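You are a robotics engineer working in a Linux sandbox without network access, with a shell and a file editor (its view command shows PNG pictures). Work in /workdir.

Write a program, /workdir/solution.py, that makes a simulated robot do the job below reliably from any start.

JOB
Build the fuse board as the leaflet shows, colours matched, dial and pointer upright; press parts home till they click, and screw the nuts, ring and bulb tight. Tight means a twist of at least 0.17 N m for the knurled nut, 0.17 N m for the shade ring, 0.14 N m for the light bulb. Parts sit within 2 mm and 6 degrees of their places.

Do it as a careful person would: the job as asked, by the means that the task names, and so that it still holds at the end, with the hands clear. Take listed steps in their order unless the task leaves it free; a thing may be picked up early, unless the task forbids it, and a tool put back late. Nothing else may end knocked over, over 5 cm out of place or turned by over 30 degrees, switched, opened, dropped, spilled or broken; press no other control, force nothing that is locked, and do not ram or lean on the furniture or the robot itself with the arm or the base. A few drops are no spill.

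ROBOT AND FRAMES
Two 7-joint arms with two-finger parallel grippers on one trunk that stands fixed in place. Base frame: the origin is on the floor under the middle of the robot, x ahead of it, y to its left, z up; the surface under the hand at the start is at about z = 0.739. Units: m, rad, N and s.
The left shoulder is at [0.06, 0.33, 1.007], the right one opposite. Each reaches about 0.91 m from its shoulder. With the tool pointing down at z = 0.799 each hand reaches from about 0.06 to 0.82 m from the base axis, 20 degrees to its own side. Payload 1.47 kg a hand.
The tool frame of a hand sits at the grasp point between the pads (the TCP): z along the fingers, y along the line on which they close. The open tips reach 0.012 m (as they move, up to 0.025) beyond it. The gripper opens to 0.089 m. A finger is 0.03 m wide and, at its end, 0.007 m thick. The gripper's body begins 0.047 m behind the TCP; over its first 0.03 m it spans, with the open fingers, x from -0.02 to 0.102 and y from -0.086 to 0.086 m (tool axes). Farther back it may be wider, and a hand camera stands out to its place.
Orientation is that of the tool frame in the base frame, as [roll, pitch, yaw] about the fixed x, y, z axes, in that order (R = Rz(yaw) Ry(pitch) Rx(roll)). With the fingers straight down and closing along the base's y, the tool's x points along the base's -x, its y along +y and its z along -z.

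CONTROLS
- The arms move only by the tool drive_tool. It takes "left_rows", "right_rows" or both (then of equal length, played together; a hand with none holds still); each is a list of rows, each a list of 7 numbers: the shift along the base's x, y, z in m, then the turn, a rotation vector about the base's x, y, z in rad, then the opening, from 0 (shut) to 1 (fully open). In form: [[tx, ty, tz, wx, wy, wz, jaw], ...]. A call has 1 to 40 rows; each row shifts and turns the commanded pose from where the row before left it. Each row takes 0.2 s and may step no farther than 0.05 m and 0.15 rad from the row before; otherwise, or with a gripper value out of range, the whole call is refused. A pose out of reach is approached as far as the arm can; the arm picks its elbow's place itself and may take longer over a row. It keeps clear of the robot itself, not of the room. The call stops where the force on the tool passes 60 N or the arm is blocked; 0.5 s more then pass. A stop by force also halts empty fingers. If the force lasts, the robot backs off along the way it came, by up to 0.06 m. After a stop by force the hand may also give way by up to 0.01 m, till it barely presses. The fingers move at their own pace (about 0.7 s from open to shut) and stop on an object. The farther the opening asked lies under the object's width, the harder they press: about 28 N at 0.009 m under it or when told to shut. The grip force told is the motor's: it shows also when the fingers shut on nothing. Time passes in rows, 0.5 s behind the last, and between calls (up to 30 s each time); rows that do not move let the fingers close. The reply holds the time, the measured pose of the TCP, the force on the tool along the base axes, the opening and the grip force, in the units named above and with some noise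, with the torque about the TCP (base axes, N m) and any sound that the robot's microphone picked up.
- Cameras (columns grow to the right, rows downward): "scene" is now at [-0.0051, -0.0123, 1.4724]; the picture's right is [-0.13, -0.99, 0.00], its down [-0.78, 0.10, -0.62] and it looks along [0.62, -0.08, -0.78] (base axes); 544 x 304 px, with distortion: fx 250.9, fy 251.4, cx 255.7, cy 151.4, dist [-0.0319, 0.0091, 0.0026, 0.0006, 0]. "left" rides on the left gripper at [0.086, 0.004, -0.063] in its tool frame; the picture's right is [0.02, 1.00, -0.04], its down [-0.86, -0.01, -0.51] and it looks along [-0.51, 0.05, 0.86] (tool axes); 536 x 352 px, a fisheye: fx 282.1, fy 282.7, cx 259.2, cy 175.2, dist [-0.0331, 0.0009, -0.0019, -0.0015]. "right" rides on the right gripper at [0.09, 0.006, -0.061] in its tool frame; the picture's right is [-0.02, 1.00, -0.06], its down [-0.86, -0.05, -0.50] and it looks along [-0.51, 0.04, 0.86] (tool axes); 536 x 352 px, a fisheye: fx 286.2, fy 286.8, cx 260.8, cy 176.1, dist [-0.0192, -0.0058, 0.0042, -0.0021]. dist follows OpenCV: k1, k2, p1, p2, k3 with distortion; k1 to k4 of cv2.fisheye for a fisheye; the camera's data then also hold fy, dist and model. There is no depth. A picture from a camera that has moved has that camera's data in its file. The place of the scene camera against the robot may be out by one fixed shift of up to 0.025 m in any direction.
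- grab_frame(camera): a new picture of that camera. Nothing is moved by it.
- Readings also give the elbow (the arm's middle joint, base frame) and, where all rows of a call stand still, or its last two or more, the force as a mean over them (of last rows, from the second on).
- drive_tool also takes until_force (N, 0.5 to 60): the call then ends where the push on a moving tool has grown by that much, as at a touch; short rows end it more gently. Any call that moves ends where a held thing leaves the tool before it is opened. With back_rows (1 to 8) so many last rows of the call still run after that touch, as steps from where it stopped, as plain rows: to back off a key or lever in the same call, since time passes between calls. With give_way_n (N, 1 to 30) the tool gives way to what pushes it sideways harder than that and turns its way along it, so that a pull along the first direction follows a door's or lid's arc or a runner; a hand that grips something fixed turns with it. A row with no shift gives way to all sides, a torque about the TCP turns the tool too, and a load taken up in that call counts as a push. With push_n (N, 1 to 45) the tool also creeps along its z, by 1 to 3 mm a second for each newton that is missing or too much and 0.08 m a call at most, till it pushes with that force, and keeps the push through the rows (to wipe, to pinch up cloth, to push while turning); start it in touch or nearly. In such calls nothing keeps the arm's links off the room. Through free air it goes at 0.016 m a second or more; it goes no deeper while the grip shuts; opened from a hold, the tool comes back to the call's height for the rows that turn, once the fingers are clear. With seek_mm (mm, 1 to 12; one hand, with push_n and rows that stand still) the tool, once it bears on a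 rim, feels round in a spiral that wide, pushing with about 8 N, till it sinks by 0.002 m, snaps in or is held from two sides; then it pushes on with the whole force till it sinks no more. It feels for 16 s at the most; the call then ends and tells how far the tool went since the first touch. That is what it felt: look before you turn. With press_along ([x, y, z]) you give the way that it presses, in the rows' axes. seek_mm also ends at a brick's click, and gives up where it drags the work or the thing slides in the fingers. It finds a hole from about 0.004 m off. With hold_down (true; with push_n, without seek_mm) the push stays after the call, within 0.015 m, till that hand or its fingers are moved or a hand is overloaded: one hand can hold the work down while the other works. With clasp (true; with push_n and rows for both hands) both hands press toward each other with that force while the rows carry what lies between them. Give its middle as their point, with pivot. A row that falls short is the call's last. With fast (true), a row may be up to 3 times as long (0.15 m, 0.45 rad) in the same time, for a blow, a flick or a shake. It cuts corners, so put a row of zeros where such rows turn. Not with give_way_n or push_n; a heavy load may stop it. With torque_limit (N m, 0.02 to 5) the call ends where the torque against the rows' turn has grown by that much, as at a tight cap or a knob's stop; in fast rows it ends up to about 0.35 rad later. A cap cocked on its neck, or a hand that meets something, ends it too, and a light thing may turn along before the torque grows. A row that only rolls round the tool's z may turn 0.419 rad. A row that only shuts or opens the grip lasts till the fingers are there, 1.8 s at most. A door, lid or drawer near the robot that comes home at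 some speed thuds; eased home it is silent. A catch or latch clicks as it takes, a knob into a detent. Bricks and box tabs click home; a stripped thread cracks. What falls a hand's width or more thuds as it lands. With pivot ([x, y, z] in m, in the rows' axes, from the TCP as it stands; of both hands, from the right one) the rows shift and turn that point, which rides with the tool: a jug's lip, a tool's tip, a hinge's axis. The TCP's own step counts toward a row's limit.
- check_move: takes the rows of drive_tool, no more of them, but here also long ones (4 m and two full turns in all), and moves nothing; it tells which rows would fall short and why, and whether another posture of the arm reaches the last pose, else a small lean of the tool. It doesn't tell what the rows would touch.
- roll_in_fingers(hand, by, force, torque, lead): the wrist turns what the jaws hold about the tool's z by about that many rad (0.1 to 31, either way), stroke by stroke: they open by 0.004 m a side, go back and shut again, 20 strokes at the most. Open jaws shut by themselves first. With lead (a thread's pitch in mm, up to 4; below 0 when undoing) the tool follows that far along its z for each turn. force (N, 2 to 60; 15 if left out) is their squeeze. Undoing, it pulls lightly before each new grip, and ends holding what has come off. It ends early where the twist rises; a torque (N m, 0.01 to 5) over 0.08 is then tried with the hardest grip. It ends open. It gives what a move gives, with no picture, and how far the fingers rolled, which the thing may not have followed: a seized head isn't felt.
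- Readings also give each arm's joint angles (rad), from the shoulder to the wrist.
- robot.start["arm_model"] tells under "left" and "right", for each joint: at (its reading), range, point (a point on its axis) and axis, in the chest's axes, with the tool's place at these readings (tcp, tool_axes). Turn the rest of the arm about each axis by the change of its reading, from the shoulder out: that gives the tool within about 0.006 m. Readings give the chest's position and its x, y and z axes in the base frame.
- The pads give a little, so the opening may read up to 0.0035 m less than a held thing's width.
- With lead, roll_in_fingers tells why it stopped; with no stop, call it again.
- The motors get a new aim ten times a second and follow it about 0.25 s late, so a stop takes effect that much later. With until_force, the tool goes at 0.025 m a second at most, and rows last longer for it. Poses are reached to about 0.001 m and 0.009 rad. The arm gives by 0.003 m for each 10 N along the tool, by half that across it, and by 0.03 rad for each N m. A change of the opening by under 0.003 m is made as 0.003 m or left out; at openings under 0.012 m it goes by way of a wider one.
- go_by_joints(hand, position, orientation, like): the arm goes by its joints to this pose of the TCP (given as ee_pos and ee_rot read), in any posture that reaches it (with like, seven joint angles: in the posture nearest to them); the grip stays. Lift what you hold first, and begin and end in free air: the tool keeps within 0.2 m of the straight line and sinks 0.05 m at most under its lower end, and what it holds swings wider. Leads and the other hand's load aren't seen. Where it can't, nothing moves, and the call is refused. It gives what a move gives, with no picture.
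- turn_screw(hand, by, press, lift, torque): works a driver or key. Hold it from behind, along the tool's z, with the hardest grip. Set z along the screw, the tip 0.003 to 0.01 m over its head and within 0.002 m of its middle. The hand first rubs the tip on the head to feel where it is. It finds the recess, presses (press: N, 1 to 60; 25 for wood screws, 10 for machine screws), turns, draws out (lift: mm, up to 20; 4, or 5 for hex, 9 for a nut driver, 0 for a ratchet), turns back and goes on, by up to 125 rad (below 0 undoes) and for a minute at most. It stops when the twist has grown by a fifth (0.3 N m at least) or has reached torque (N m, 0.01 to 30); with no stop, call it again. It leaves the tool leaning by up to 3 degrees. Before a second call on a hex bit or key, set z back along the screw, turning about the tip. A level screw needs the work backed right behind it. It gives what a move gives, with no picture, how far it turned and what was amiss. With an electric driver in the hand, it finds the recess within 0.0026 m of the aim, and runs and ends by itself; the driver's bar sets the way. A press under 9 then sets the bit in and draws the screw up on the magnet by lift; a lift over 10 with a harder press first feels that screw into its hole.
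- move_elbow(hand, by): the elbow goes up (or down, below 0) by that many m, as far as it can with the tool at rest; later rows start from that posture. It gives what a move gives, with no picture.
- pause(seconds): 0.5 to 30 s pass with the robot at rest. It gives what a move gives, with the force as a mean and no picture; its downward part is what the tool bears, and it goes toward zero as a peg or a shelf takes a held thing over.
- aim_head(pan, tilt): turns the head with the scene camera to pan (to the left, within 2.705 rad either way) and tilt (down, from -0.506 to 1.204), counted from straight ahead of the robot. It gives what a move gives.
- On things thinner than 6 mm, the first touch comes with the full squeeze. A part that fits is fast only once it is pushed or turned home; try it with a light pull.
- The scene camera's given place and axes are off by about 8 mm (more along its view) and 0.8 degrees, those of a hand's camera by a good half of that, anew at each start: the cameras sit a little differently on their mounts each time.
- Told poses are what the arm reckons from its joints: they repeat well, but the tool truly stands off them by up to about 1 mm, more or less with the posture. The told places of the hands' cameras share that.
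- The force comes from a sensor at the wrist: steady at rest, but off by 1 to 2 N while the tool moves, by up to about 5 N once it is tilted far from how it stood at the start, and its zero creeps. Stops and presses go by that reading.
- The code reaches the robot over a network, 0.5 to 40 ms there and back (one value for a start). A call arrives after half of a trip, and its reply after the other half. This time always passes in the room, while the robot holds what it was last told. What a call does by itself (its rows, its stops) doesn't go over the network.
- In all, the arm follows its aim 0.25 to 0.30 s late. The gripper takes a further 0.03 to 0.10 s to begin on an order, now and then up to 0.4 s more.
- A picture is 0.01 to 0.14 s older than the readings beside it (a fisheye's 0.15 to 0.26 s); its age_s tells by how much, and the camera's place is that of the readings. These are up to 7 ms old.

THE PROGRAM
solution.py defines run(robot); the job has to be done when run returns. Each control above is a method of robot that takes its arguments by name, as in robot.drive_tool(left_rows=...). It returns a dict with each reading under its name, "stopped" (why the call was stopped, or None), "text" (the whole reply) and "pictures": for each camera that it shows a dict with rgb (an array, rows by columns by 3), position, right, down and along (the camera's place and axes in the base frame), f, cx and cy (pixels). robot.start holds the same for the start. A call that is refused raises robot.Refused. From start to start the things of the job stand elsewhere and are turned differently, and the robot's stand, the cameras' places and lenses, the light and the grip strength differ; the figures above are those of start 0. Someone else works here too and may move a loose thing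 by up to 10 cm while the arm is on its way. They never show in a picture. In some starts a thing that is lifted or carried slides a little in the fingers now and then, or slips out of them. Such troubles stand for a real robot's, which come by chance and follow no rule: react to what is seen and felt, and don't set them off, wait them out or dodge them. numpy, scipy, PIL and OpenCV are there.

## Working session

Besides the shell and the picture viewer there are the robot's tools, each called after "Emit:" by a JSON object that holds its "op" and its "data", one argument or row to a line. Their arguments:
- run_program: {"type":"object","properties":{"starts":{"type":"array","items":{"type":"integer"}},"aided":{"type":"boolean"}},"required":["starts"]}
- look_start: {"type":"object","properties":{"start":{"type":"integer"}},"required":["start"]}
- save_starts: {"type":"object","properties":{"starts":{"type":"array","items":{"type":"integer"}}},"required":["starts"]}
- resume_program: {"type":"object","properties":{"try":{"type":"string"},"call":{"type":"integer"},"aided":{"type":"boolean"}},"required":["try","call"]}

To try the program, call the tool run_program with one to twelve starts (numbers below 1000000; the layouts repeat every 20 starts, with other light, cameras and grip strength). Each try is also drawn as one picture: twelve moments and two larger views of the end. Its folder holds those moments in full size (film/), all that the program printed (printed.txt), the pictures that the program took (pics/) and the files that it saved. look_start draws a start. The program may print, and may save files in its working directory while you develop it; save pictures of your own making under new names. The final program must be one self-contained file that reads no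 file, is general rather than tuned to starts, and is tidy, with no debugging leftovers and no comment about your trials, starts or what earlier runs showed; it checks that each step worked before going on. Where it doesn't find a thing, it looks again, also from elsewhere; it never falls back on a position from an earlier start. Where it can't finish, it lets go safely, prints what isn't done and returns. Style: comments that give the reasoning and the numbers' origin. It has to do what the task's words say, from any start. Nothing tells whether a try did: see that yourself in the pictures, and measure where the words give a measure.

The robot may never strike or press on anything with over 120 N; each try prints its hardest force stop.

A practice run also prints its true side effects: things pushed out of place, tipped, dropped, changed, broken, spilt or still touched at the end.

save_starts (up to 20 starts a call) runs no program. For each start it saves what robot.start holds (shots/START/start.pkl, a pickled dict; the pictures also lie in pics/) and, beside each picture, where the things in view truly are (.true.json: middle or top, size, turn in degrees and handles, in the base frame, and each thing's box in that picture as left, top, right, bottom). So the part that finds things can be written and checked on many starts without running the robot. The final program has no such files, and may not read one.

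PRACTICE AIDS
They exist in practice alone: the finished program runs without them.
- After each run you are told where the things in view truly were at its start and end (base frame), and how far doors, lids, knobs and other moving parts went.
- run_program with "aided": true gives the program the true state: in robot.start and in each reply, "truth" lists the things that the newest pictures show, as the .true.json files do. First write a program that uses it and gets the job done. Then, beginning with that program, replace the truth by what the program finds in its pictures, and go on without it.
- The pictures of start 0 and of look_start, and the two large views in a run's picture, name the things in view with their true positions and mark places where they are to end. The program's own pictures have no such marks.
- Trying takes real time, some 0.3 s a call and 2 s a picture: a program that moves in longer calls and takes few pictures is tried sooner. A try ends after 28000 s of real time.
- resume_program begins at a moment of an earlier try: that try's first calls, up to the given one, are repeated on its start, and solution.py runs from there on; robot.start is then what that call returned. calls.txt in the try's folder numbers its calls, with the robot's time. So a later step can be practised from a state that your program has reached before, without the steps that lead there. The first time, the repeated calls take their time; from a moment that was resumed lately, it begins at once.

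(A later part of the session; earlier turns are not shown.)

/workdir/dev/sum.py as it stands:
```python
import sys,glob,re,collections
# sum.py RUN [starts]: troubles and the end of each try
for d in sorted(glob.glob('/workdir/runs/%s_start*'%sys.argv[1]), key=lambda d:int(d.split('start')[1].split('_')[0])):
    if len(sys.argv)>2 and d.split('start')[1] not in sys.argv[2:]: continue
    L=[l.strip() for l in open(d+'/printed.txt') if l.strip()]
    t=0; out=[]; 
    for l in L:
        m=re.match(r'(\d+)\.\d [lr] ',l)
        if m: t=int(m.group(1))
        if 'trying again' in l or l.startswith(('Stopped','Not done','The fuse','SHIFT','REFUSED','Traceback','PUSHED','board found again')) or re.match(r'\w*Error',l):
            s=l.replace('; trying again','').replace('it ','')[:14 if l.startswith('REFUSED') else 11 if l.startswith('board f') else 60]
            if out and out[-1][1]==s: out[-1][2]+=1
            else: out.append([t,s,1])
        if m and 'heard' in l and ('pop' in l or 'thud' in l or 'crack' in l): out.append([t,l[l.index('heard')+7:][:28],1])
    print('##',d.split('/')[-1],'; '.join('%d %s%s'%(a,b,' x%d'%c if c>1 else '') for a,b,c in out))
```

Emit:
{"op": "run_program", "data": {
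  "starts": [98,99,100,101,102,106,108,110,111,112,113,116]
}}

```text
start 98: the program ran to its end; ended at 2188 s after 1545 calls; force stops 0; side effects: none; picture: runs/044_start98/film.png
truly, at the start (base frame, m): fuse board middle [0.614, 0.039, 0.771], turned -83.0 degrees; neutral block middle [0.513, -0.415, 0.747], turned 75.0 degrees; brass link middle [0.486, 0.457, 0.744], turned -123.0 degrees; red-marked fuse base middle [0.448, 0.141, 0.751], turned 162.0 degrees; red-marked fuse carrier middle [0.679, -0.257, 0.75], turned 150.0 degrees; pilot lamp middle [0.582, 0.39, 0.751], turned -36.0 degrees; blue-marked fuse base middle [0.893, 0.288, 0.751], turned -166.0 degrees; blue-marked fuse carrier middle [0.413, 0.033, 0.75], turned -127.0 degrees; pilot lamp middle [0.554, 0.504, 0.751], turned -145.0 degrees; yellow-marked fuse base middle [0.494, 0.266, 0.751], turned -80.0 degrees; yellow-marked fuse carrier middle [0.338, 0.325, 0.75], turned -34.0 degrees; pilot lamp middle [0.7, 0.313, 0.751], turned -98.0 degrees; voltmeter middle [0.794, 0.449, 0.754], turned 27.0 degrees; selector knob middle [0.654, -0.176, 0.748], turned 137.0 degrees; cable bush middle [0.323, -0.009, 0.748], turned -47.0 degrees; cable bush middle [0.492, -0.295, 0.748], turned -11.0 degrees
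truly, at the end (base frame, m): fuse board middle [0.614, 0.037, 0.771], turned -83.0 degrees; neutral block middle [0.586, -0.081, 0.785], turned 96.0 degrees; brass link middle [0.586, -0.081, 0.799], turned -83.0 degrees; red-marked fuse base middle [0.591, 0.087, 0.789], turned 97.0 degrees; red-marked fuse carrier middle [0.591, 0.087, 0.807], turned -83.0 degrees; pilot lamp middle [0.672, 0.097, 0.775], turned -81.0 degrees; blue-marked fuse base middle [0.597, 0.035, 0.789], turned 97.0 degrees; blue-marked fuse carrier middle [0.597, 0.035, 0.808], turned -83.0 degrees; pilot lamp middle [0.678, 0.045, 0.775], turned 50.0 degrees; yellow-marked fuse base middle [0.603, -0.017, 0.789], turned -83.0 degrees; yellow-marked fuse carrier middle [0.603, -0.017, 0.807], turned 97.0 degrees; pilot lamp middle [0.684, -0.007, 0.775], turned -34.0 degrees; voltmeter middle [0.653, 0.155, 0.773], turned -84.0 degrees; selector knob middle [0.564, 0.144, 0.787], turned -84.0 degrees; cable bush middle [0.53, 0.054, 0.775], turned 151.0 degrees; cable bush middle [0.536, 0.001, 0.775], turned 19.0 degrees

start 99: the program ran to its end; ended at 2107 s after 1419 calls; force stops 0; side effects: none; picture: runs/044_start99/film.png
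truly, at the start (base frame, m): fuse board middle [0.635, 0.105, 0.771], turned -68.0 degrees; neutral block middle [0.43, -0.275, 0.747], turned 7.0 degrees; brass link middle [0.503, -0.172, 0.744], turned 54.0 degrees; blue-marked fuse base middle [0.433, 0.337, 0.752], turned -100.0 degrees; blue-marked fuse carrier middle [0.631, 0.531, 0.751], turned 37.0 degrees; pilot lamp middle [0.719, 0.406, 0.752], turned 72.0 degrees; red-marked fuse base middle [0.908, 0.364, 0.752], turned -52.0 degrees; red-marked fuse carrier middle [0.716, 0.321, 0.751], turned -150.0 degrees; pilot lamp middle [0.358, 0.161, 0.752], turned -76.0 degrees; yellow-marked fuse base middle [0.429, 0.46, 0.752], turned 37.0 degrees; yellow-marked fuse carrier middle [0.541, 0.307, 0.751], turned -71.0 degrees; pilot lamp middle [0.593, 0.428, 0.752], turned -42.0 degrees; voltmeter middle [0.758, -0.159, 0.754], turned -137.0 degrees; selector knob middle [0.9, -0.333, 0.749], turned 72.0 degrees; cable bush middle [0.675, -0.11, 0.748], turned 9.0 degrees; cable bush middle [0.787, 0.147, 0.748], turned 134.0 degrees
truly, at the end (base frame, m): fuse board middle [0.634, 0.106, 0.771], turned -68.0 degrees; neutral block middle [0.638, -0.015, 0.785], turned -68.0 degrees; brass link middle [0.638, -0.014, 0.799], turned 112.0 degrees; blue-marked fuse base middle [0.598, 0.148, 0.789], turned -68.0 degrees; blue-marked fuse carrier middle [0.598, 0.148, 0.807], turned -68.0 degrees; pilot lamp middle [0.674, 0.179, 0.775], turned -117.0 degrees; red-marked fuse base middle [0.618, 0.1, 0.789], turned -68.0 degrees; red-marked fuse carrier middle [0.618, 0.1, 0.807], turned -68.0 degrees; pilot lamp middle [0.694, 0.13, 0.775], turned -16.0 degrees; yellow-marked fuse base middle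 [0.638, 0.052, 0.789], turned -68.0 degrees; yellow-marked fuse carrier middle [0.638, 0.052, 0.807], turned -68.0 degrees; pilot lamp middle [0.713, 0.082, 0.775], turned -52.0 degrees; voltmeter middle [0.64, 0.229, 0.773], turned -69.0 degrees; selector knob middle [0.558, 0.196, 0.787], turned -68.0 degrees; cable bush middle [0.568, 0.051, 0.775], turned 74.0 degrees; cable bush middle [0.548, 0.1, 0.775], turned 144.0 degrees

start 100: the program ran to its end; ended at 2006 s after 1328 calls; force stops 0; side effects: none; picture: runs/044_start100/film.png
truly, at the start (base frame, m): fuse board middle [0.677, -0.101, 0.772], turned -87.0 degrees; neutral block middle [0.434, 0.261, 0.748], turned -15.0 degrees; brass link middle [0.442, -0.178, 0.745], turned 33.0 degrees; red-marked fuse base middle [0.647, -0.435, 0.753], turned 89.0 degrees; red-marked fuse carrier middle [0.644, -0.492, 0.752], turned 83.0 degrees; pilot lamp middle [0.692, 0.17, 0.753], turned -145.0 degrees; blue-marked fuse base middle [0.759, 0.313, 0.753], turned -77.0 degrees; blue-marked fuse carrier middle [0.828, 0.075, 0.752], turned -107.0 degrees; pilot lamp middle [0.831, 0.0, 0.753], turned 74.0 degrees; yellow-marked fuse base middle [0.663, -0.382, 0.753], turned -85.0 degrees; yellow-marked fuse carrier middle [0.612, 0.286, 0.752], turned 71.0 degrees; pilot lamp middle [0.689, 0.1, 0.753], turned 31.0 degrees; voltmeter middle [0.592, -0.306, 0.755], turned -119.0 degrees; selector knob middle [0.475, 0.194, 0.75], turned -73.0 degrees; cable bush middle [0.872, -0.539, 0.75], turned -16.0 degrees; cable bush middle [0.38, 0.002, 0.75], turned 161.0 degrees
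truly, at the end (base frame, m): fuse board middle [0.676, -0.101, 0.772], turned -87.0 degrees; neutral block middle [0.641, -0.216, 0.786], turned -87.0 degrees; brass link middle [0.641, -0.217, 0.8], turned 93.0 degrees; red-marked fuse base middle [0.656, -0.05, 0.791], turned 93.0 degrees; red-marked fuse carrier middle [0.656, -0.05, 0.808], turned -87.0 degrees; pilot lamp middle [0.737, -0.045, 0.776], turned 6.0 degrees; blue-marked fuse base middle [0.659, -0.102, 0.791], turned -87.0 degrees; blue-marked fuse carrier middle [0.659, -0.102, 0.808], turned 94.0 degrees; pilot lamp middle [0.74, -0.097, 0.776], turned 114.0 degrees; yellow-marked fuse base middle [0.662, -0.154, 0.791], turned 93.0 degrees; yellow-marked fuse carrier middle [0.662, -0.154, 0.809], turned -86.0 degrees; pilot lamp middle [0.743, -0.149, 0.776], turned -117.0 degrees; voltmeter middle [0.721, 0.013, 0.774], turned -89.0 degrees; selector knob middle [0.632, 0.008, 0.788], turned -86.0 degrees; cable bush middle [0.596, -0.132, 0.776], turned -4.0 degrees; cable bush middle [0.593, -0.079, 0.776], turned 76.0 degrees

start 101: the program ran to its end; ended at 1793 s after 1258 calls; force stops 0; side effects: none; picture: runs/044_start101/film.png
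truly, at the start (base frame, m): fuse board middle [0.624, 0.03, 0.772], turned -79.0 degrees; neutral block middle [0.388, -0.012, 0.746], turned 41.0 degrees; brass link middle [0.445, -0.11, 0.743], turned -175.0 degrees; yellow-marked fuse base middle [0.579, 0.359, 0.751], turned 0.0 degrees; yellow-marked fuse carrier middle [0.507, -0.351, 0.75], turned -119.0 degrees; pilot lamp middle [0.762, 0.25, 0.751], turned -44.0 degrees; red-marked fuse base middle [0.357, 0.338, 0.751], turned 130.0 degrees; red-marked fuse carrier middle [0.797, 0.344, 0.75], turned -107.0 degrees; pilot lamp middle [0.477, 0.356, 0.751], turned -19.0 degrees; blue-marked fuse base middle [0.751, 0.418, 0.751], turned 72.0 degrees; blue-marked fuse carrier middle [0.852, -0.44, 0.75], turned -98.0 degrees; pilot lamp middle [0.522, 0.247, 0.751], turned 92.0 degrees; voltmeter middle [0.656, 0.262, 0.754], turned -103.0 degrees; selector knob middle [0.569, -0.272, 0.748], turned -113.0 degrees; cable bush middle [0.705, -0.269, 0.748], turned 26.0 degrees; cable bush middle [0.37, -0.316, 0.748], turned 128.0 degrees
truly, at the end (base frame, m): fuse board middle [0.623, 0.03, 0.772], turned -80.0 degrees; neutral block middle [0.602, -0.098, 0.786], turned -79.0 degrees; brass link middle [0.602, -0.097, 0.801], turned 100.0 degrees; yellow-marked fuse base middle [0.595, 0.081, 0.791], turned -80.0 degrees; yellow-marked fuse carrier middle [0.595, 0.081, 0.81], turned 101.0 degrees; pilot lamp middle [0.681, 0.097, 0.776], turned -128.0 degrees; red-marked fuse base middle [0.605, 0.026, 0.791], turned 101.0 degrees; red-marked fuse carrier middle [0.605, 0.026, 0.81], turned 100.0 degrees; pilot lamp middle [0.691, 0.042, 0.776], turned 86.0 degrees; blue-marked fuse base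 middle [0.615, -0.028, 0.791], turned -79.0 degrees; blue-marked fuse carrier middle [0.615, -0.028, 0.81], turned 101.0 degrees; pilot lamp middle [0.701, -0.013, 0.776], turned -142.0 degrees; voltmeter middle [0.656, 0.157, 0.774], turned -80.0 degrees; selector knob middle [0.563, 0.14, 0.789], turned -79.0 degrees; cable bush middle [0.533, 0.042, 0.776], turned 54.0 degrees; cable bush middle [0.543, -0.014, 0.776], turned -111.0 degrees

start 102: the program ran to its end; ended at 2142 s after 1420 calls; force stops 0; side effects: none; picture: runs/044_start102/film.png
truly, at the start (base frame, m): fuse board middle [0.629, 0.058, 0.773], turned -71.0 degrees; neutral block middle [0.457, -0.052, 0.747], turned 114.0 degrees; brass link middle [0.543, -0.188, 0.744], turned 124.0 degrees; red-marked fuse base middle [0.784, 0.226, 0.752], turned 0.0 degrees; red-marked fuse carrier middle [0.87, -0.226, 0.751], turned -93.0 degrees; pilot lamp middle [0.463, 0.3, 0.752], turned -7.0 degrees; blue-marked fuse base middle [0.704, 0.406, 0.752], turned -136.0 degrees; blue-marked fuse carrier middle [0.858, 0.415, 0.751], turned -68.0 degrees; pilot lamp middle [0.674, 0.545, 0.752], turned -48.0 degrees; yellow-marked fuse base middle [0.604, 0.336, 0.752], turned 89.0 degrees; yellow-marked fuse carrier middle [0.66, -0.206, 0.751], turned 32.0 degrees; pilot lamp middle [0.573, 0.538, 0.752], turned -176.0 degrees; voltmeter middle [0.418, 0.128, 0.755], turned 117.0 degrees; selector knob middle [0.48, -0.427, 0.749], turned -119.0 degrees; cable bush middle [0.862, -0.298, 0.749], turned 149.0 degrees; cable bush middle [0.69, -0.139, 0.749], turned -80.0 degrees
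truly, at the end (base frame, m): fuse board middle [0.628, 0.057, 0.773], turned -71.0 degrees; neutral block middle [0.627, -0.071, 0.788], turned 109.0 degrees; brass link middle [0.627, -0.071, 0.803], turned 109.0 degrees; red-marked fuse base middle [0.593, 0.103, 0.793], turned -71.0 degrees; red-marked fuse carrier middle [0.593, 0.103, 0.811], turned 109.0 degrees; pilot lamp middle [0.675, 0.132, 0.777], turned 51.0 degrees; blue-marked fuse base middle [0.611, 0.051, 0.793], turned -70.0 degrees; blue-marked fuse carrier middle [0.611, 0.051, 0.811], turned 109.0 degrees; pilot lamp middle [0.693, 0.08, 0.777], turned 65.0 degrees; yellow-marked fuse base middle [0.63, -0.001, 0.793], turned -71.0 degrees; yellow-marked fuse carrier middle [0.63, -0.001, 0.811], turned -71.0 degrees; pilot lamp middle [0.711, 0.027, 0.777], turned -100.0 degrees; voltmeter middle [0.641, 0.187, 0.775], turned -72.0 degrees; selector knob middle [0.552, 0.156, 0.79], turned -70.0 degrees; cable bush middle [0.556, 0.002, 0.777], turned -143.0 degrees; cable bush middle [0.537, 0.055, 0.777], turned -162.0 degrees

start 106: the program ran to its end; ended at 1968 s after 1316 calls; force stops 0; side effects: none; picture: runs/044_start106/film.png
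truly, at the start (base frame, m): fuse board middle [0.669, 0.057, 0.777], turned -77.0 degrees; neutral block middle [0.571, 0.408, 0.753], turned 45.0 degrees; brass link middle [0.642, -0.15, 0.75], turned 120.0 degrees; yellow-marked fuse base middle [0.619, 0.283, 0.757], turned 46.0 degrees; yellow-marked fuse carrier middle [0.506, 0.095, 0.756], turned 12.0 degrees; pilot lamp middle [0.828, -0.024, 0.757], turned -91.0 degrees; red-marked fuse base middle [0.664, 0.534, 0.757], turned -1.0 degrees; red-marked fuse carrier middle [0.44, 0.23, 0.756], turned -54.0 degrees; pilot lamp middle [0.461, 0.174, 0.757], turned 88.0 degrees; blue-marked fuse base middle [0.415, -0.066, 0.757], turned -30.0 degrees; blue-marked fuse carrier middle [0.734, 0.342, 0.756], turned -118.0 degrees; pilot lamp middle [0.483, 0.406, 0.757], turned 18.0 degrees; voltmeter middle [0.804, 0.405, 0.76], turned 176.0 degrees; selector knob middle [0.723, -0.364, 0.755], turned 54.0 degrees; cable bush middle [0.749, -0.179, 0.754], turned -122.0 degrees; cable bush middle [0.509, -0.324, 0.754], turned -122.0 degrees
truly, at the end (base frame, m): fuse board middle [0.652, 0.069, 0.777], turned -78.0 degrees; neutral block middle [0.636, -0.051, 0.791], turned 103.0 degrees; brass link middle [0.636, -0.051, 0.805], turned 103.0 degrees; yellow-marked fuse base middle [0.624, 0.116, 0.795], turned 102.0 degrees; yellow-marked fuse carrier middle [0.624, 0.116, 0.813], turned -78.0 degrees; pilot lamp middle [0.704, 0.134, 0.781], turned 23.0 degrees; red-marked fuse base middle [0.635, 0.065, 0.795], turned 102.0 degrees; red-marked fuse carrier middle [0.635, 0.065, 0.813], turned 102.0 degrees; pilot lamp middle [0.715, 0.083, 0.781], turned -144.0 degrees; blue-marked fuse base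 middle [0.646, 0.014, 0.795], turned 102.0 degrees; blue-marked fuse carrier middle [0.646, 0.014, 0.813], turned 102.0 degrees; pilot lamp middle [0.726, 0.032, 0.781], turned 127.0 degrees; voltmeter middle [0.679, 0.189, 0.779], turned -79.0 degrees; selector knob middle [0.592, 0.17, 0.793], turned -77.0 degrees; cable bush middle [0.578, 0.025, 0.781], turned -58.0 degrees; cable bush middle [0.566, 0.077, 0.781], turned -117.0 degrees

start 108: the program ran to its end; ended at 1976 s after 1346 calls; force stops 0; side effects: none; picture: runs/044_start108/film.png
truly, at the start (base frame, m): fuse board middle [0.594, 0.262, 0.766], turned -88.0 degrees; neutral block middle [0.348, -0.007, 0.74], turned -87.0 degrees; brass link middle [0.344, 0.155, 0.737], turned -57.0 degrees; red-marked fuse base middle [0.546, 0.663, 0.745], turned -112.0 degrees; red-marked fuse carrier middle [0.827, -0.027, 0.744], turned 110.0 degrees; pilot lamp middle [0.751, 0.374, 0.745], turned 152.0 degrees; blue-marked fuse base middle [0.618, 0.514, 0.745], turned -67.0 degrees; blue-marked fuse carrier middle [0.834, 0.565, 0.744], turned -39.0 degrees; pilot lamp middle [0.476, 0.498, 0.745], turned -8.0 degrees; yellow-marked fuse base middle [0.417, 0.404, 0.745], turned 168.0 degrees; yellow-marked fuse carrier middle [0.755, 0.297, 0.744], turned -1.0 degrees; pilot lamp middle [0.483, 0.604, 0.745], turned -56.0 degrees; voltmeter middle [0.585, -0.221, 0.748], turned 65.0 degrees; selector knob middle [0.803, 0.669, 0.742], turned 1.0 degrees; cable bush middle [0.566, 0.031, 0.742], turned -169.0 degrees; cable bush middle [0.495, -0.217, 0.742], turned -51.0 degrees
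truly, at the end (base frame, m): fuse board middle [0.593, 0.262, 0.766], turned -88.0 degrees; neutral block middle [0.552, 0.139, 0.78], turned -88.0 degrees; brass link middle [0.552, 0.14, 0.796], turned -88.0 degrees; red-marked fuse base middle [0.573, 0.317, 0.785], turned 92.0 degrees; red-marked fuse carrier middle [0.573, 0.317, 0.805], turned 92.0 degrees; pilot lamp middle [0.66, 0.32, 0.77], turned -118.0 degrees; blue-marked fuse base middle [0.575, 0.261, 0.785], turned -88.0 degrees; blue-marked fuse carrier middle [0.575, 0.261, 0.804], turned -88.0 degrees; pilot lamp middle [0.662, 0.264, 0.77], turned 137.0 degrees; yellow-marked fuse base middle [0.576, 0.206, 0.785], turned 92.0 degrees; yellow-marked fuse carrier middle [0.576, 0.206, 0.804], turned 92.0 degrees; pilot lamp middle [0.663, 0.208, 0.77], turned -57.0 degrees; voltmeter middle [0.645, 0.383, 0.768], turned -88.0 degrees; selector knob middle [0.55, 0.38, 0.783], turned -90.0 degrees; cable bush middle [0.507, 0.231, 0.77], turned -76.0 degrees; cable bush middle [0.505, 0.288, 0.77], turned 102.0 degrees

start 110: the program ran to its end; ended at 1850 s after 1293 calls; force stops 0; side effects: none; picture: runs/044_start110/film.png
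truly, at the start (base frame, m): fuse board middle [0.609, 0.037, 0.77], turned -86.0 degrees; neutral block middle [0.399, 0.393, 0.746], turned -173.0 degrees; brass link middle [0.612, 0.362, 0.743], turned -44.0 degrees; red-marked fuse base middle [0.482, 0.356, 0.751], turned 85.0 degrees; red-marked fuse carrier middle [0.854, 0.363, 0.75], turned 71.0 degrees; pilot lamp middle [0.76, 0.221, 0.751], turned -7.0 degrees; blue-marked fuse base middle [0.814, -0.296, 0.751], turned -118.0 degrees; blue-marked fuse carrier middle [0.626, 0.446, 0.75], turned -39.0 degrees; pilot lamp middle [0.538, 0.246, 0.751], turned 68.0 degrees; yellow-marked fuse base middle [0.653, 0.289, 0.751], turned 151.0 degrees; yellow-marked fuse carrier middle [0.377, 0.018, 0.75], turned 166.0 degrees; pilot lamp middle [0.771, 0.325, 0.751], turned -140.0 degrees; voltmeter middle [0.349, -0.136, 0.753], turned 128.0 degrees; selector knob middle [0.553, -0.284, 0.748], turned 117.0 degrees; cable bush middle [0.746, 0.005, 0.748], turned 166.0 degrees; cable bush middle [0.308, -0.057, 0.748], turned -18.0 degrees
truly, at the end (base frame, m): fuse board middle [0.609, 0.035, 0.77], turned -86.0 degrees; neutral block middle [0.577, -0.079, 0.783], turned 94.0 degrees; brass link middle [0.577, -0.079, 0.797], turned -85.0 degrees; red-marked fuse base middle [0.589, 0.085, 0.788], turned -86.0 degrees; red-marked fuse carrier middle [0.589, 0.085, 0.805], turned 94.0 degrees; pilot lamp middle [0.668, 0.091, 0.774], turned -126.0 degrees; blue-marked fuse base middle [0.592, 0.034, 0.788], turned -86.0 degrees; blue-marked fuse carrier middle [0.592, 0.034, 0.805], turned -85.0 degrees; pilot lamp middle [0.672, 0.04, 0.774], turned 129.0 degrees; yellow-marked fuse base middle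 [0.596, -0.017, 0.788], turned -86.0 degrees; yellow-marked fuse carrier middle [0.596, -0.017, 0.805], turned -86.0 degrees; pilot lamp middle [0.676, -0.011, 0.774], turned -43.0 degrees; voltmeter middle [0.652, 0.148, 0.772], turned -86.0 degrees; selector knob middle [0.565, 0.141, 0.785], turned -86.0 degrees; cable bush middle [0.528, 0.055, 0.774], turned -167.0 degrees; cable bush middle [0.531, 0.003, 0.774], turned 10.0 degrees

start 111: the program ran to its end; ended at 1928 s after 1281 calls; force stops 0; side effects: none; picture: runs/044_start111/film.png
truly, at the start (base frame, m): fuse board middle [0.674, 0.067, 0.773], turned -90.0 degrees; neutral block middle [0.531, -0.199, 0.747], turned -161.0 degrees; brass link middle [0.683, -0.213, 0.744], turned 114.0 degrees; red-marked fuse base middle [0.477, 0.105, 0.752], turned -124.0 degrees; red-marked fuse carrier middle [0.519, -0.291, 0.751], turned -142.0 degrees; pilot lamp middle [0.738, 0.465, 0.752], turned 73.0 degrees; yellow-marked fuse base middle [0.458, 0.309, 0.752], turned -111.0 degrees; yellow-marked fuse carrier middle [0.803, 0.45, 0.751], turned 91.0 degrees; pilot lamp middle [0.602, 0.442, 0.752], turned 19.0 degrees; blue-marked fuse base middle [0.654, 0.346, 0.752], turned 136.0 degrees; blue-marked fuse carrier middle [0.386, -0.109, 0.751], turned -95.0 degrees; pilot lamp middle [0.586, 0.357, 0.752], turned 13.0 degrees; voltmeter middle [0.563, -0.382, 0.755], turned -80.0 degrees; selector knob middle [0.754, 0.303, 0.749], turned 1.0 degrees; cable bush middle [0.626, -0.351, 0.749], turned -111.0 degrees; cable bush middle [0.757, -0.392, 0.749], turned -108.0 degrees
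truly, at the end (base frame, m): fuse board middle [0.673, 0.067, 0.773], turned -90.0 degrees; neutral block middle [0.629, -0.055, 0.788], turned -90.0 degrees; brass link middle [0.629, -0.055, 0.803], turned 90.0 degrees; red-marked fuse base middle [0.655, 0.123, 0.793], turned 90.0 degrees; red-marked fuse carrier middle [0.655, 0.123, 0.812], turned -90.0 degrees; pilot lamp middle [0.743, 0.123, 0.777], turned -112.0 degrees; yellow-marked fuse base middle [0.655, 0.067, 0.793], turned -90.0 degrees; yellow-marked fuse carrier middle [0.655, 0.067, 0.813], turned -90.0 degrees; pilot lamp middle [0.743, 0.067, 0.777], turned 125.0 degrees; blue-marked fuse base middle [0.655, 0.011, 0.793], turned 90.0 degrees; blue-marked fuse carrier middle [0.655, 0.011, 0.812], turned 90.0 degrees; pilot lamp middle [0.743, 0.011, 0.777], turned 145.0 degrees; voltmeter middle [0.729, 0.187, 0.775], turned -90.0 degrees; selector knob middle [0.633, 0.187, 0.79], turned -90.0 degrees; cable bush middle [0.586, 0.095, 0.777], turned -95.0 degrees; cable bush middle [0.586, 0.038, 0.777], turned -60.0 degrees

start 112: the program ran to its end; ended at 1840 s after 1229 calls; force stops 0; side effects: none; picture: runs/044_start112/film.png
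truly, at the start (base frame, m): fuse board middle [0.505, 0.098, 0.763], turned 2.0 degrees; neutral block middle [0.462, 0.436, 0.739], turned 38.0 degrees; brass link middle [0.72, -0.027, 0.736], turned -84.0 degrees; red-marked fuse base middle [0.629, -0.088, 0.743], turned 121.0 degrees; red-marked fuse carrier middle [0.723, 0.527, 0.742], turned -68.0 degrees; pilot lamp middle [0.668, 0.353, 0.743], turned 140.0 degrees; yellow-marked fuse base middle [0.555, 0.263, 0.743], turned 92.0 degrees; yellow-marked fuse carrier middle [0.387, -0.3, 0.742], turned -158.0 degrees; pilot lamp middle [0.744, 0.096, 0.743], turned 94.0 degrees; blue-marked fuse base middle [0.571, 0.338, 0.743], turned -169.0 degrees; blue-marked fuse carrier middle [0.526, -0.214, 0.742], turned 106.0 degrees; pilot lamp middle [0.753, 0.397, 0.743], turned -154.0 degrees; voltmeter middle [0.69, 0.293, 0.746], turned -44.0 degrees; selector knob middle [0.444, -0.404, 0.741], turned -35.0 degrees; cable bush middle [0.64, 0.513, 0.74], turned -67.0 degrees; cable bush middle [0.544, -0.059, 0.74], turned -55.0 degrees
truly, at the end (base frame, m): fuse board middle [0.502, 0.095, 0.763], turned 2.0 degrees; neutral block middle [0.616, 0.057, 0.776], turned -178.0 degrees; brass link middle [0.617, 0.058, 0.791], turned 2.0 degrees; red-marked fuse base middle [0.45, 0.077, 0.781], turned 2.0 degrees; red-marked fuse carrier middle [0.45, 0.077, 0.799], turned 2.0 degrees; pilot lamp middle [0.448, 0.158, 0.767], turned -40.0 degrees; yellow-marked fuse base middle [0.502, 0.078, 0.781], turned -178.0 degrees; yellow-marked fuse carrier middle [0.502, 0.078, 0.799], turned -178.0 degrees; pilot lamp middle [0.5, 0.16, 0.767], turned 75.0 degrees; blue-marked fuse base middle [0.554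, 0.08, 0.781], turned -178.0 degrees; blue-marked fuse carrier middle [0.554, 0.08, 0.799], turned 2.0 degrees; pilot lamp middle [0.552, 0.161, 0.767], turned 73.0 degrees; voltmeter middle [0.389, 0.144, 0.765], turned 0.0 degrees; selector knob middle [0.391, 0.055, 0.779], turned 2.0 degrees; cable bush middle [0.531, 0.015, 0.767], turned -34.0 degrees; cable bush middle [0.478, 0.013, 0.767], turned 2.0 degrees

start 113: the program ran to its end; ended at 1825 s after 1203 calls; force stops 0; side effects: none; picture: runs/044_start113/film.png
truly, at the start (base frame, m): fuse board middle [0.443, 0.147, 0.768], turned -1.0 degrees; neutral block middle [0.554, -0.061, 0.744], turned 19.0 degrees; brass link middle [0.694, 0.08, 0.741], turned -87.0 degrees; blue-marked fuse base middle [0.714, 0.575, 0.749], turned 103.0 degrees; blue-marked fuse carrier middle [0.387, 0.38, 0.748], turned -154.0 degrees; pilot lamp middle [0.677, 0.459, 0.749], turned -8.0 degrees; red-marked fuse base middle [0.668, -0.1, 0.749], turned 6.0 degrees; red-marked fuse carrier middle [0.695, 0.165, 0.748], turned -92.0 degrees; pilot lamp middle [0.645, 0.22, 0.749], turned -11.0 degrees; yellow-marked fuse base middle [0.54, 0.364, 0.749], turned 12.0 degrees; yellow-marked fuse carrier middle [0.728, 0.283, 0.748], turned 77.0 degrees; pilot lamp middle [0.501, 0.535, 0.749], turned 122.0 degrees; voltmeter middle [0.672, -0.328, 0.751], turned 140.0 degrees; selector knob middle [0.589, 0.415, 0.746], turned 5.0 degrees; cable bush middle [0.435, -0.29, 0.745], turned 29.0 degrees; cable bush middle [0.433, -0.149, 0.745], turned -72.0 degrees
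truly, at the end (base frame, m): fuse board middle [0.442, 0.147, 0.768], turned -1.0 degrees; neutral block middle [0.556, 0.102, 0.782], turned -1.0 degrees; brass link middle [0.555, 0.102, 0.796], turned -1.0 degrees; blue-marked fuse base middle [0.389, 0.131, 0.787], turned -1.0 degrees; blue-marked fuse carrier middle [0.389, 0.131, 0.805], turned 179.0 degrees; pilot lamp middle [0.391, 0.213, 0.772], turned -45.0 degrees; red-marked fuse base middle [0.441, 0.13, 0.787], turned -1.0 degrees; red-marked fuse carrier middle [0.441, 0.13, 0.805], turned -1.0 degrees; pilot lamp middle [0.443, 0.212, 0.772], turned 105.0 degrees; yellow-marked fuse base middle [0.494, 0.128, 0.787], turned -1.0 degrees; yellow-marked fuse carrier middle [0.494, 0.128, 0.805], turned -2.0 degrees; pilot lamp middle [0.496, 0.211, 0.772], turned -104.0 degrees; voltmeter middle [0.33, 0.202, 0.77], turned -1.0 degrees; selector knob middle [0.328, 0.112, 0.784], turned -1.0 degrees; cable bush middle [0.466, 0.064, 0.772], turned 163.0 degrees; cable bush middle [0.413, 0.065, 0.772], turned 98.0 degrees

start 116: the program ran to its end; ended at 2077 s after 1466 calls; force stops 0; side effects: none; picture: runs/044_start116/film.png
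truly, at the start (base frame, m): fuse board middle [0.405, -0.086, 0.776], turned 4.0 degrees; neutral block middle [0.493, -0.297, 0.751], turned -124.0 degrees; brass link middle [0.39, -0.278, 0.748], turned 25.0 degrees; red-marked fuse base middle [0.503, 0.202, 0.756], turned 32.0 degrees; red-marked fuse carrier middle [0.367, 0.307, 0.755], turned -52.0 degrees; pilot lamp middle [0.544, 0.388, 0.756], turned -89.0 degrees; blue-marked fuse base middle [0.53, 0.125, 0.756], turned 136.0 degrees; blue-marked fuse carrier middle [0.5, 0.305, 0.755], turned 159.0 degrees; pilot lamp middle [0.602, -0.012, 0.756], turned 97.0 degrees; yellow-marked fuse base middle [0.365, 0.145, 0.756], turned 66.0 degrees; yellow-marked fuse carrier middle [0.69, 0.11, 0.755], turned 41.0 degrees; pilot lamp middle [0.646, 0.273, 0.756], turned -39.0 degrees; voltmeter middle [0.821, -0.282, 0.758], turned -31.0 degrees; selector knob middle [0.679, 0.037, 0.753], turned -21.0 degrees; cable bush middle [0.716, -0.256, 0.752], turned 156.0 degrees; cable bush middle [0.681, -0.112, 0.752], turned 99.0 degrees
truly, at the end (base frame, m): fuse board middle [0.405, -0.087, 0.776], turned 4.0 degrees; neutral block middle [0.527, -0.123, 0.791], turned -176.0 degrees; brass link middle [0.527, -0.123, 0.806], turned 4.0 degrees; red-marked fuse base middle [0.351, -0.108, 0.796], turned 4.0 degrees; red-marked fuse carrier middle [0.351, -0.108, 0.814], turned 3.0 degrees; pilot lamp middle [0.346, -0.022, 0.781], turned -121.0 degrees; blue-marked fuse base middle [0.406, -0.105, 0.796], turned 3.0 degrees; blue-marked fuse carrier middle [0.406, -0.105, 0.814], turned 4.0 degrees; pilot lamp middle [0.401, -0.019, 0.781], turned 159.0 degrees; yellow-marked fuse base middle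 [0.461, -0.101, 0.796], turned 4.0 degrees; yellow-marked fuse carrier middle [0.461, -0.101, 0.814], turned 4.0 degrees; pilot lamp middle [0.455, -0.015, 0.781], turned -135.0 degrees; voltmeter middle [0.284, -0.039, 0.779], turned 6.0 degrees; selector knob middle [0.29, -0.133, 0.793], turned 3.0 degrees; cable bush middle [0.438, -0.171, 0.781], turned -88.0 degrees; cable bush middle [0.382, -0.174, 0.781], turned 103.0 degrees
```

```bash
cd /workdir; python3 dev/sum.py 044; for f in runs/044_*/printed.txt; do awk '/=====/{k=$NF} /^    twists/ && $NF>0.1 {printf "%s:n%d %s %s %s| ", k, NF-1, $(NF-2), $(NF-1), $NF} /PRESS (knurled|shade|light|lamp h)/{p=$(NF-1)} /fastened (knurled|shade|light|lamp h)/{printf "<%s> ", p}' $f | sed 's/0\././g'; echo; done; grep -l crack runs/044*/printed.txt
```

```text
## 044_start98 506 voltmeter: slipped out of the fingers; 951 fuse carrier: has slid in the fingers; 2119 pop; 2183 The fuse board is built.
## 044_start99 1790 pop; 1934 light bulb: has slid in the fingers; 2102 The fuse board is built.
## 044_start100 200 pilot lamp: the fingers shut on nothing; 2002 The fuse board is built.
## 044_start101 171 REFUSED left {; 860 fuse carrier: has slid in the fingers; 1789 The fuse board is built.
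## 044_start102 476 selector knob: the grip is askew; 1227 knurled nut: did not go in; 1740 REFUSED left {; 1886 pop; 2139 The fuse board is built.
## 044_start106 271 pilot lamp: the fingers shut on nothing; 386 SHIFT BOARD [-0.02  0.01] 0.0; 509 REFUSED right ; 571 REFUSED left {; 862 fuse carrier: did not go in; 1964 The fuse board is built.
## 044_start108 183 pilot lamp: the fingers shut on nothing; 1634 pop; 1972 The fuse board is built.
## 044_start110 1697 REFUSED right ; 1846 The fuse board is built.
## 044_start111 302 pilot lamp: has slid in the fingers; 548 voltmeter: has slid in the fingers; 1923 The fuse board is built.
## 044_start112 145 cable bush: the fingers shut on nothing; 731 REFUSED left {; 1836 The fuse board is built.
## 044_start113 89 cable bush: the fingers shut on nothing; 1822 The fuse board is built.
## 044_start116 477 voltmeter: the hand met something; 548 REFUSED left {; 559 fuse base: slipped out of the fingers; 638 fuse base: has slid in the fingers x2; 1867 light bulb: has slid in the fingers; 1893 light bulb: slipped out of the fingers; 2072 The fuse board is built.
nut:n24 .29 .33 .36| <-.5> nut:n52 .22 .34 .41| <-.6> <-.3> ring:n28 .3 .48 .45| <-.2> bulb:n25 .12 .34 .48| <-.5> 
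nut:n4 .29 .34 .36| <.2> nut:n5 .26 .32 .37| <.2> <-.1> ring:n28 .15 .35 .6| <.2> bulb:n29 .14 .56 .49| <-.1> 
nut:n3 .17 .34 .37| <.5> nut:n5 .14 .33 .45| <.3> <.4> ring:n9 .19 .55 .51| <-.0> bulb:n28 .12 .35 .52| <.4> 
nut:n12 .24 .37 .33| <-.1> nut:n4 .3 .48 .32| <.0> <-.2> ring:n9 .15 .47 .44| <.3> bulb:n23 .18 .55 .35| <.2> 
nut:n4 .28 .34 .33| <.3> nut:n16 .29 .32 .35| <-.1> <.3> ring:n23 .22 .4 .38| <.1> bulb:n36 .17 .4 .41| <.1> 
nut:n5 .3 .32 .33| <.3> nut:n11 .29 .33 .38| <.3> <.3> ring:n41 .23 .51 .57| <.2> bulb:n26 .13 .39 .38| <.1> 
nut:n4 .3 .33 .33| <-.1> nut:n10 .16 .33 .41| <-.5> <.0> ring:n36 .18 .41 .39| <.1> bulb:n18 .13 .47 .53| <.1> 
nut:n6 .3 .33 .35| <-.1> nut:n3 .22 .36 .34| <-.2> <-.3> ring:n27 .16 .34 .57| <.0> bulb:n27 .16 .38 .4| <.0> 
nut:n19 .25 .33 .37| <-.1> nut:n13 .3 .34 .38| <.2> <-.0> ring:n20 .12 .52 .52| <.2> bulb:n19 .19 .52 .52| <.4> 
nut:n59 .23 .25 .27| <.4> nut:n59 .17 .17 .16| <.3> <.2> ring:n20 .19 .38 .39| <.3> bulb:n17 .1 .39 .4| <.4> 
nut:n59 .18 .21 .22| <-.1> nut:n59 .21 .19 .18| <-.4> <-.4> ring:n54 .26 .37 .34| <-.1> bulb:n14 .13 .43 .42| <-.2> 
nut:n11 .29 .35 .33| <.1> nut:n41 .27 .33 .35| <.1> <.3> ring:n37 .24 .54 .43| <.4> bulb:n29 .13 .45 .42| <.2> 
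```

```bash
cd /workdir && cat src/b_shapes.py
```

```text
# ---------------------------------------------------------------------------------------------
# Drawings of the parts, measured in close-up pictures. z is up as the part sits on the board,
# y points to the board's top edge, and the origin is in the middle of the underside.

WHITE, BLACK, BRASS, BROWN, STEEL, TIMBER, TINT, PANEL, ANY = range(9)


class Shape:
    """A union of convex pieces, with samples of its edges (to fit) and skin (to compare colours).

    An edge sample is: point, tangent, the normals of both faces, radius of its rounding, length,
    weight when it is no outline, piece. A skin sample is: point, normal, area, paint, piece.
    """

    def __init__(self, step=2.5):
        self.step, self.edges, self.skin, self.hulls, self.corners = step, [], [], [], []

    def _add(self, table, points, *columns):
        columns = [np.broadcast_to(c, (len(points), np.shape(c)[-1] if np.ndim(c) else 1))
                   for c in (*columns, len(self.hulls) - 1)]
        table.append(np.hstack([points, *columns]))

    def _line(self, a, b, n1, n2, radius, weight):
        points = spread(a, b, self.step)
        length = np.linalg.norm(b - a) / len(points)
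        self._add(self.edges, points, unit(b - a), n1, n2, radius, length, weight)

    def _rim(self, middle, r, n1, n2, weight):
        out = circle(max(10, int(2 * np.pi * r / self.step)))
        self._add(self.edges, middle + r * out, cross(Z, out), n1[0] * out + n1[1] * Z,
                  n2[0] * out + n2[1] * Z, 0, 2 * np.pi * r / len(out), weight)

    def _face(self, middle, u, v, normal, paint):
        step = 1.4 * self.step
        points = (middle + spread(-u, u, step)[:, None] + spread(-v, v, step)).reshape(-1, 3)
        self._add(self.skin, points, normal, 4 * np.linalg.norm(cross(u, v)) / len(points), paint)

    def _paint(self, inside, paint):
        for samples in self.skin:
            samples[inside(samples[:, :3]), 7] = paint

    def box(self, width, length, z0, z1, paint, radius=0.0, y=0.0):
        middle, half = np.array([0, y, (z0 + z1) / 2]), np.array([width, length, z1 - z0]) / 2
        normals = np.vstack([np.eye(3), -np.eye(3)])
        self.hulls.append(np.c_[normals, normals @ middle + np.r_[half, half]])
        self.corners.append(middle + half * list(itertools.product((-1, 1), repeat=3)))
        for a, b, c in ((X, Y, Z), (Y, Z, X), (Z, X, Y)):
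            for s in (-1, 1):
                self._face(middle + s * a * half, b * half, c * half, s * a, paint)
                for t in (-1, 1):
                    at, way = middle + (s * b + t * c) * (half - radius), a * (half - radius)
                    self._line(at - way, at + way, s * b, t * c, radius, 0)
        return self

    def turned(self, profile, paint, at=(0, 0), marks=()):
        """A convex body of revolution from (radius, z) pairs; marks are rims that always show."""
        at, out = np.array([*at, 0.0]), circle(16)
        p = np.array([(0, profile[0][1]), *profile, (0, profile[-1][1])], float)
        normals = unit(np.diff(p, axis=0))[:, ::-1] * (1, -1)
        planes = [np.c_[n[0] * out + n[1] * Z, np.full(16, n @ q)] for n, q in zip(normals, p)]
        self.hulls.append(np.unique(np.vstack(planes).round(6), axis=0))
        self.hulls[-1][:, 3] += self.hulls[-1][:, :3] @ at
        self.corners.append(np.vstack([at + r * circle(24) + z * Z for r, z in profile]))
        for i, (r, z) in enumerate(profile):
            self._rim(at + z * Z, r, normals[i], normals[i + 1], i in marks)
        for a, b, n in zip(p, p[1:], normals):
            rings = spread(a, b, self.step)
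            length, way = np.linalg.norm(b - a) / len(rings), unit(b - a)
            for r, z in rings:
                out = circle(max(4, int(np.pi * r / self.step)))
                self._add(self.skin, at + r * out + z * Z, n[0] * out + n[1] * Z,
                          2 * np.pi * r * length / len(out), paint)
                if n[0] > 0.01:
                    out, sides = circle(72)[::2], n[0] * circle(72)[1::2] + n[1] * Z
                    self._add(self.edges, at + r * out + z * Z, way[0] * out + way[1] * Z,
                              sides, np.roll(sides, 1, 0), 0, length, 0)
        return self

    def label(self, middle, size, normal, paint):
        """A painted rectangle on the last piece."""
        middle, half = np.array(middle, float), np.array(size) / 2
        u, v = np.diag(half)[half > 0]
        self.skin = [s[(np.abs(s[:, :3] - middle) > half + 0.5).any(1)] for s in self.skin]
        self._face(middle, u, v, normal, paint)
        for a, b in ((u, v), (-u, v), (v, u), (-v, u)):
            self._line(middle + a - b, middle + a + b, normal, normal, 0, 1)
        return self

    def hole(self, middle, r, facing=1, weight=1, paint=ANY):
        """The mouth of a bore along z in the last piece; with no weight only its near rim counts."""
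        middle = np.array(middle, float)
        self._paint(lambda p: np.linalg.norm((p - middle) * (1, 1, 50), axis=1) < r, paint)
        self._rim(middle, r, (0, facing), (0, facing) if weight else (-0.95, 0.3 * facing), weight)
        return self

    def bore(self, r, top, paint):
        """A wide hole right through the last piece: its far wall shows down to the ground."""
        self.hole((0, 0, top), r).hole((0, 0, 0), r, -1)._rim(0 * Z, r, (-1, -0.1), (-1, -0.1), 1)
        for z in np.array([0.2, 0.5, 0.8]) * top:
            self._add(self.skin, r * circle(24) + z * Z, -circle(24), np.pi * r * top / 36, paint)
        return self

    def scaled(self, factor):
        """A copy in metres, ready for use."""
        new, k = Shape(), factor * MM
        new.edges, new.skin = np.vstack(self.edges), np.vstack(self.skin)
        new.edges[:, [0, 1, 2, 12, 13]] *= k
        new.skin[:, [0, 1, 2, 6]] *= k, k, k, k * k
        new.hulls = np.vstack(self.hulls) * (1, 1, 1, k)
        new.first_plane = np.cumsum([0] + [len(h) for h in self.hulls[:-1]])
        new.corners = [c * k for c in self.corners]
        new.outer = np.vstack(new.corners)
        new.middle = new.outer[:, 2].max() / 2 * Z
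        new.radius = np.linalg.norm(new.outer - new.middle, axis=1).max()
        return new

    def join(self, other, T):
        """Adds the pieces of another scaled shape, which sits at T."""
        for name, vectors in (('edges', (3, 6, 9)), ('skin', (3,))):
            samples = getattr(other, name).copy()
            samples[:, :3], samples[:, -1] = apply(T, samples[:, :3]), samples[:, -1] + len(self.corners)
            for i in vectors:
                samples[:, i:i + 3] = samples[:, i:i + 3] @ T[:3, :3].T
            setattr(self, name, np.vstack([getattr(self, name), samples]))
        normals = other.hulls[:, :3] @ T[:3, :3].T
        self.first_plane = np.r_[self.first_plane, other.first_plane + len(self.hulls)]
        self.hulls = np.vstack([self.hulls, np.c_[normals, other.hulls[:, 3] + normals @ T[:3, 3]]])
        self.corners += [apply(T, corners) for corners in other.corners]

    def hides(self, points, eye, piece=None):
        """Which points have a piece, other than their own, between them and the eye."""
        normals, offsets = self.hulls[:, :3].astype('f4'), self.hulls[:, 3].astype('f4') - 0.25 * MM
        here = normals @ points.T.astype('f4') - offsets[:, None]
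        slope = (normals @ eye.astype('f4') - offsets)[:, None] - here + 1e-12
        meet = -here / slope
        enter = np.maximum.reduceat(np.where(slope < 0, meet, 0), self.first_plane)
        leave = np.minimum.reduceat(np.where(slope > 0, meet, 1), self.first_plane)
        hit = enter < leave
        if piece is not None:
            hit[piece.astype(int), np.arange(len(points))] = False
        return hit.any(0)

    def edges_seen(self, eye):
        """Points on, and strokes along, the outlines and painted edges that the eye sees."""
        e = self.edges
        sight = eye - e[:, :3]
        d1, d2 = dot(sight, e[:, 6:9]), dot(sight, e[:, 9:12])
        keep = (d1 * d2 < 0) | ((d1 > 0) & (e[:, 14] > 0))
        e, d1, d2 = e[keep], np.abs(d1[keep, None]), np.abs(d2[keep, None])
        points = e[:, :3] + e[:, 12:13] * unit(e[:, 6:9] * d2 + e[:, 9:12] * d1)
        free = ~self.hides(points, eye, e[:, 15])
        return points[free], e[free, 3:6] * e[free, 13:14]

    def skin_seen(self, eye):
        """Points, apparent areas and paints of the skin that the eye sees."""
        facing = dot(unit(eye - self.skin[:, :3]), self.skin[:, 3:6])
        s, facing = self.skin[facing > 0.2], facing[facing > 0.2]
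        free = ~self.hides(s[:, :3], eye, s[:, 8])
        return s[free, :3], s[free, 6] * facing[free], s[free, 7].astype(int)


# Places on the board's panel.
BOARD_SIZE, PANEL_TOP = (330, 220), 40
WAYS = (-55, 0, 55)
LAMP_Y, PATCH_Y, FUSE_Y = 68, 37, -18
METER_AT, KNOB_AT, HOLDER_AT, NEUTRAL_AT = (-118, 55), (-118, -40), (120, 62), (120, -44)
BUSHES_AT = ((-28, -86), (28, -86))
STUDS_AT = ((120, -12), (120, -76))


def draw_board():
    def peg(at, r, top, paint):
        s.turned([(r, PANEL_TOP), (r, top - 1.5), (r - 1, top)], paint, at)

    s = Shape(4).box(*BOARD_SIZE, PANEL_TOP - 4.5, PANEL_TOP, PANEL)
    holes = [(METER_AT, 23), (HOLDER_AT, 17.5), *[(at, 9.7) for at in BUSHES_AT]]
    for at, r in holes + [((x, LAMP_Y), 10.9) for x in WAYS]:
        s.hole((*at, PANEL_TOP), r, weight=0)
    s.step = 2.5
    for x in WAYS:
        s.label((x, PATCH_Y, PANEL_TOP), (28, 12, 0), Z, TINT)
    for x, y in itertools.product(WAYS, (-22, 22)):
        peg((x, FUSE_Y + y), 2.4, 50, BRASS)
    for at in STUDS_AT:
        peg(at, 2.85, 69, BRASS)
    peg(KNOB_AT, 3, 51.5, STEEL)
    s.step = 12
    return s.box(*BOARD_SIZE, 0, PANEL_TOP - 4.5, ANY)


def draw_bush():
    s = Shape().turned([(8.4, 0), (9.4, 1), (9.4, 11)], BLACK)
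    return s.turned([(13.3, 11.5), (13.3, 20), (12, 21.4)], BLACK).hole((0, 0, 21.4), 6.2, weight=0)


def draw_lamp():
    s = Shape().turned([(9.5, 0), (10.5, 1.3), (10.5, 21)], BLACK)
    s.turned([(14.5, 21), (14.5, 25.5)], BLACK)
    return s.turned([(13, 25.5), (12.9, 32.5), (11.9, 35.8), (9.6, 37.6)], TINT, marks=[0])


def draw_knob():
    s = Shape().turned([(17, 0), (17, 3.3), (15.2, 5)], BLACK)
    s.box(11, 34, 5, 22, BLACK, 1.6, y=2)
    return s.label((0, 10, 22), (3, 15.5, 0), Z, WHITE)


def draw_meter():
    s = Shape().turned([(21.2, 0), (22.5, 1.3), (22.5, 20)], BLACK)
    s.turned([(27, 20), (27, 32), (25.8, 33.2)], BLACK).hole((0, 0, 33.2), 23.3, paint=WHITE)
    return s.label((0, -13, 33.2), (23, 9, 0), Z, BLACK)


def draw_base():
    s = Shape().box(32, 78, 0, 28.2, WHITE, 2.3)
    s.label((0, 0, 28.2), (19.6, 59.6, 0), Z, ANY)
    for side in (-1, 1):
        s.label((0, 34.2 * side, 28.2), (24, 5.8, 0), Z, TINT)
        s.label((0, 39 * side, 18), (24, 0, 12), side * Y, TINT)
        s.label((16 * side, 0, 18), (0, 25, 12), side * X, TINT)
    return s


def draw_carrier():
    s = Shape().box(18, 57, 0, 16, WHITE, 0.6)
    for side in (-1, 1):
        s.label((0, 28.5 * side, 8), (11, 0, 12.5), side * Y, BRASS)
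    s.box(26, 63, 16, 21, WHITE, 1).box(18.4, 50, 21, 39, WHITE, 2.6)
    return s.label((0, 0, 39), (10, 35, 0), Z, TINT)


def draw_block():
    s = Shape().box(26, 88, 0, 18, WHITE, 1)
    for y in (-32, 32):
        s.hole((0, y, 18), 3.3).hole((0, y, 0), 3.3, -1)
    return s


def draw_link():
    s = Shape()
    for side in (-1, 1):
        s.box(16, 32, 0, 2.6, BRASS, y=26 * side)
        s.hole((0, 32 * side, 2.6), 3.3).hole((0, 32 * side, 0), 3.3, -1)
        s.box(16, 2, 0, 10, BRASS, y=9 * side)
    return s.box(16, 20, 10, 11.8, BRASS)


def draw_nut():
    s = Shape(2).turned([(7.9, 0), (7.9, 4)], BRASS).hole((0, 0, 0), 3.1, -1)
    return s.turned([(12.2, 4), (12.3, 16.8), (11.7, 17.7)], BRASS).hole((0, 0, 17.7), 3.1)


def draw_holder():
    s = Shape().turned([(17, 0), (17, 9)], WHITE).turned([(27, 9), (27, 17.2), (26.3, 18)], WHITE)
    return s.turned([(16.1, 18), (16, 47)], WHITE).hole((0, 0, 47), 13.7)


def draw_ring():
    return Shape(2).turned([(21.2, 0), (21.3, 15.6)], BROWN).bore(16.7, 15.6, BROWN)


def draw_bulb():
    globe = [(22.6 * np.cos(a), 51 + 22.6 * np.sin(a)) for a in np.arange(-20, 90, 14) * DEG]
    s = Shape().turned([(9.2, 0), (12.7, 2.4), (12.7, 19)], STEEL)
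    return s.turned([(13, 19), (14.3, 25)], WHITE).turned([(14.3, 25), *globe], WHITE)


def draw_stand():
    return Shape().box(52, 52, 0, 19, TIMBER, 1.5).hole((0, 0, 19), 13.5, paint=BLACK)


def draw_studs():
    profile = [(2.85, 0), (2.85, 27.5)]
    return Shape(2).turned(profile, BRASS, (0, -32)).turned(profile, BRASS, (0, 32))
```

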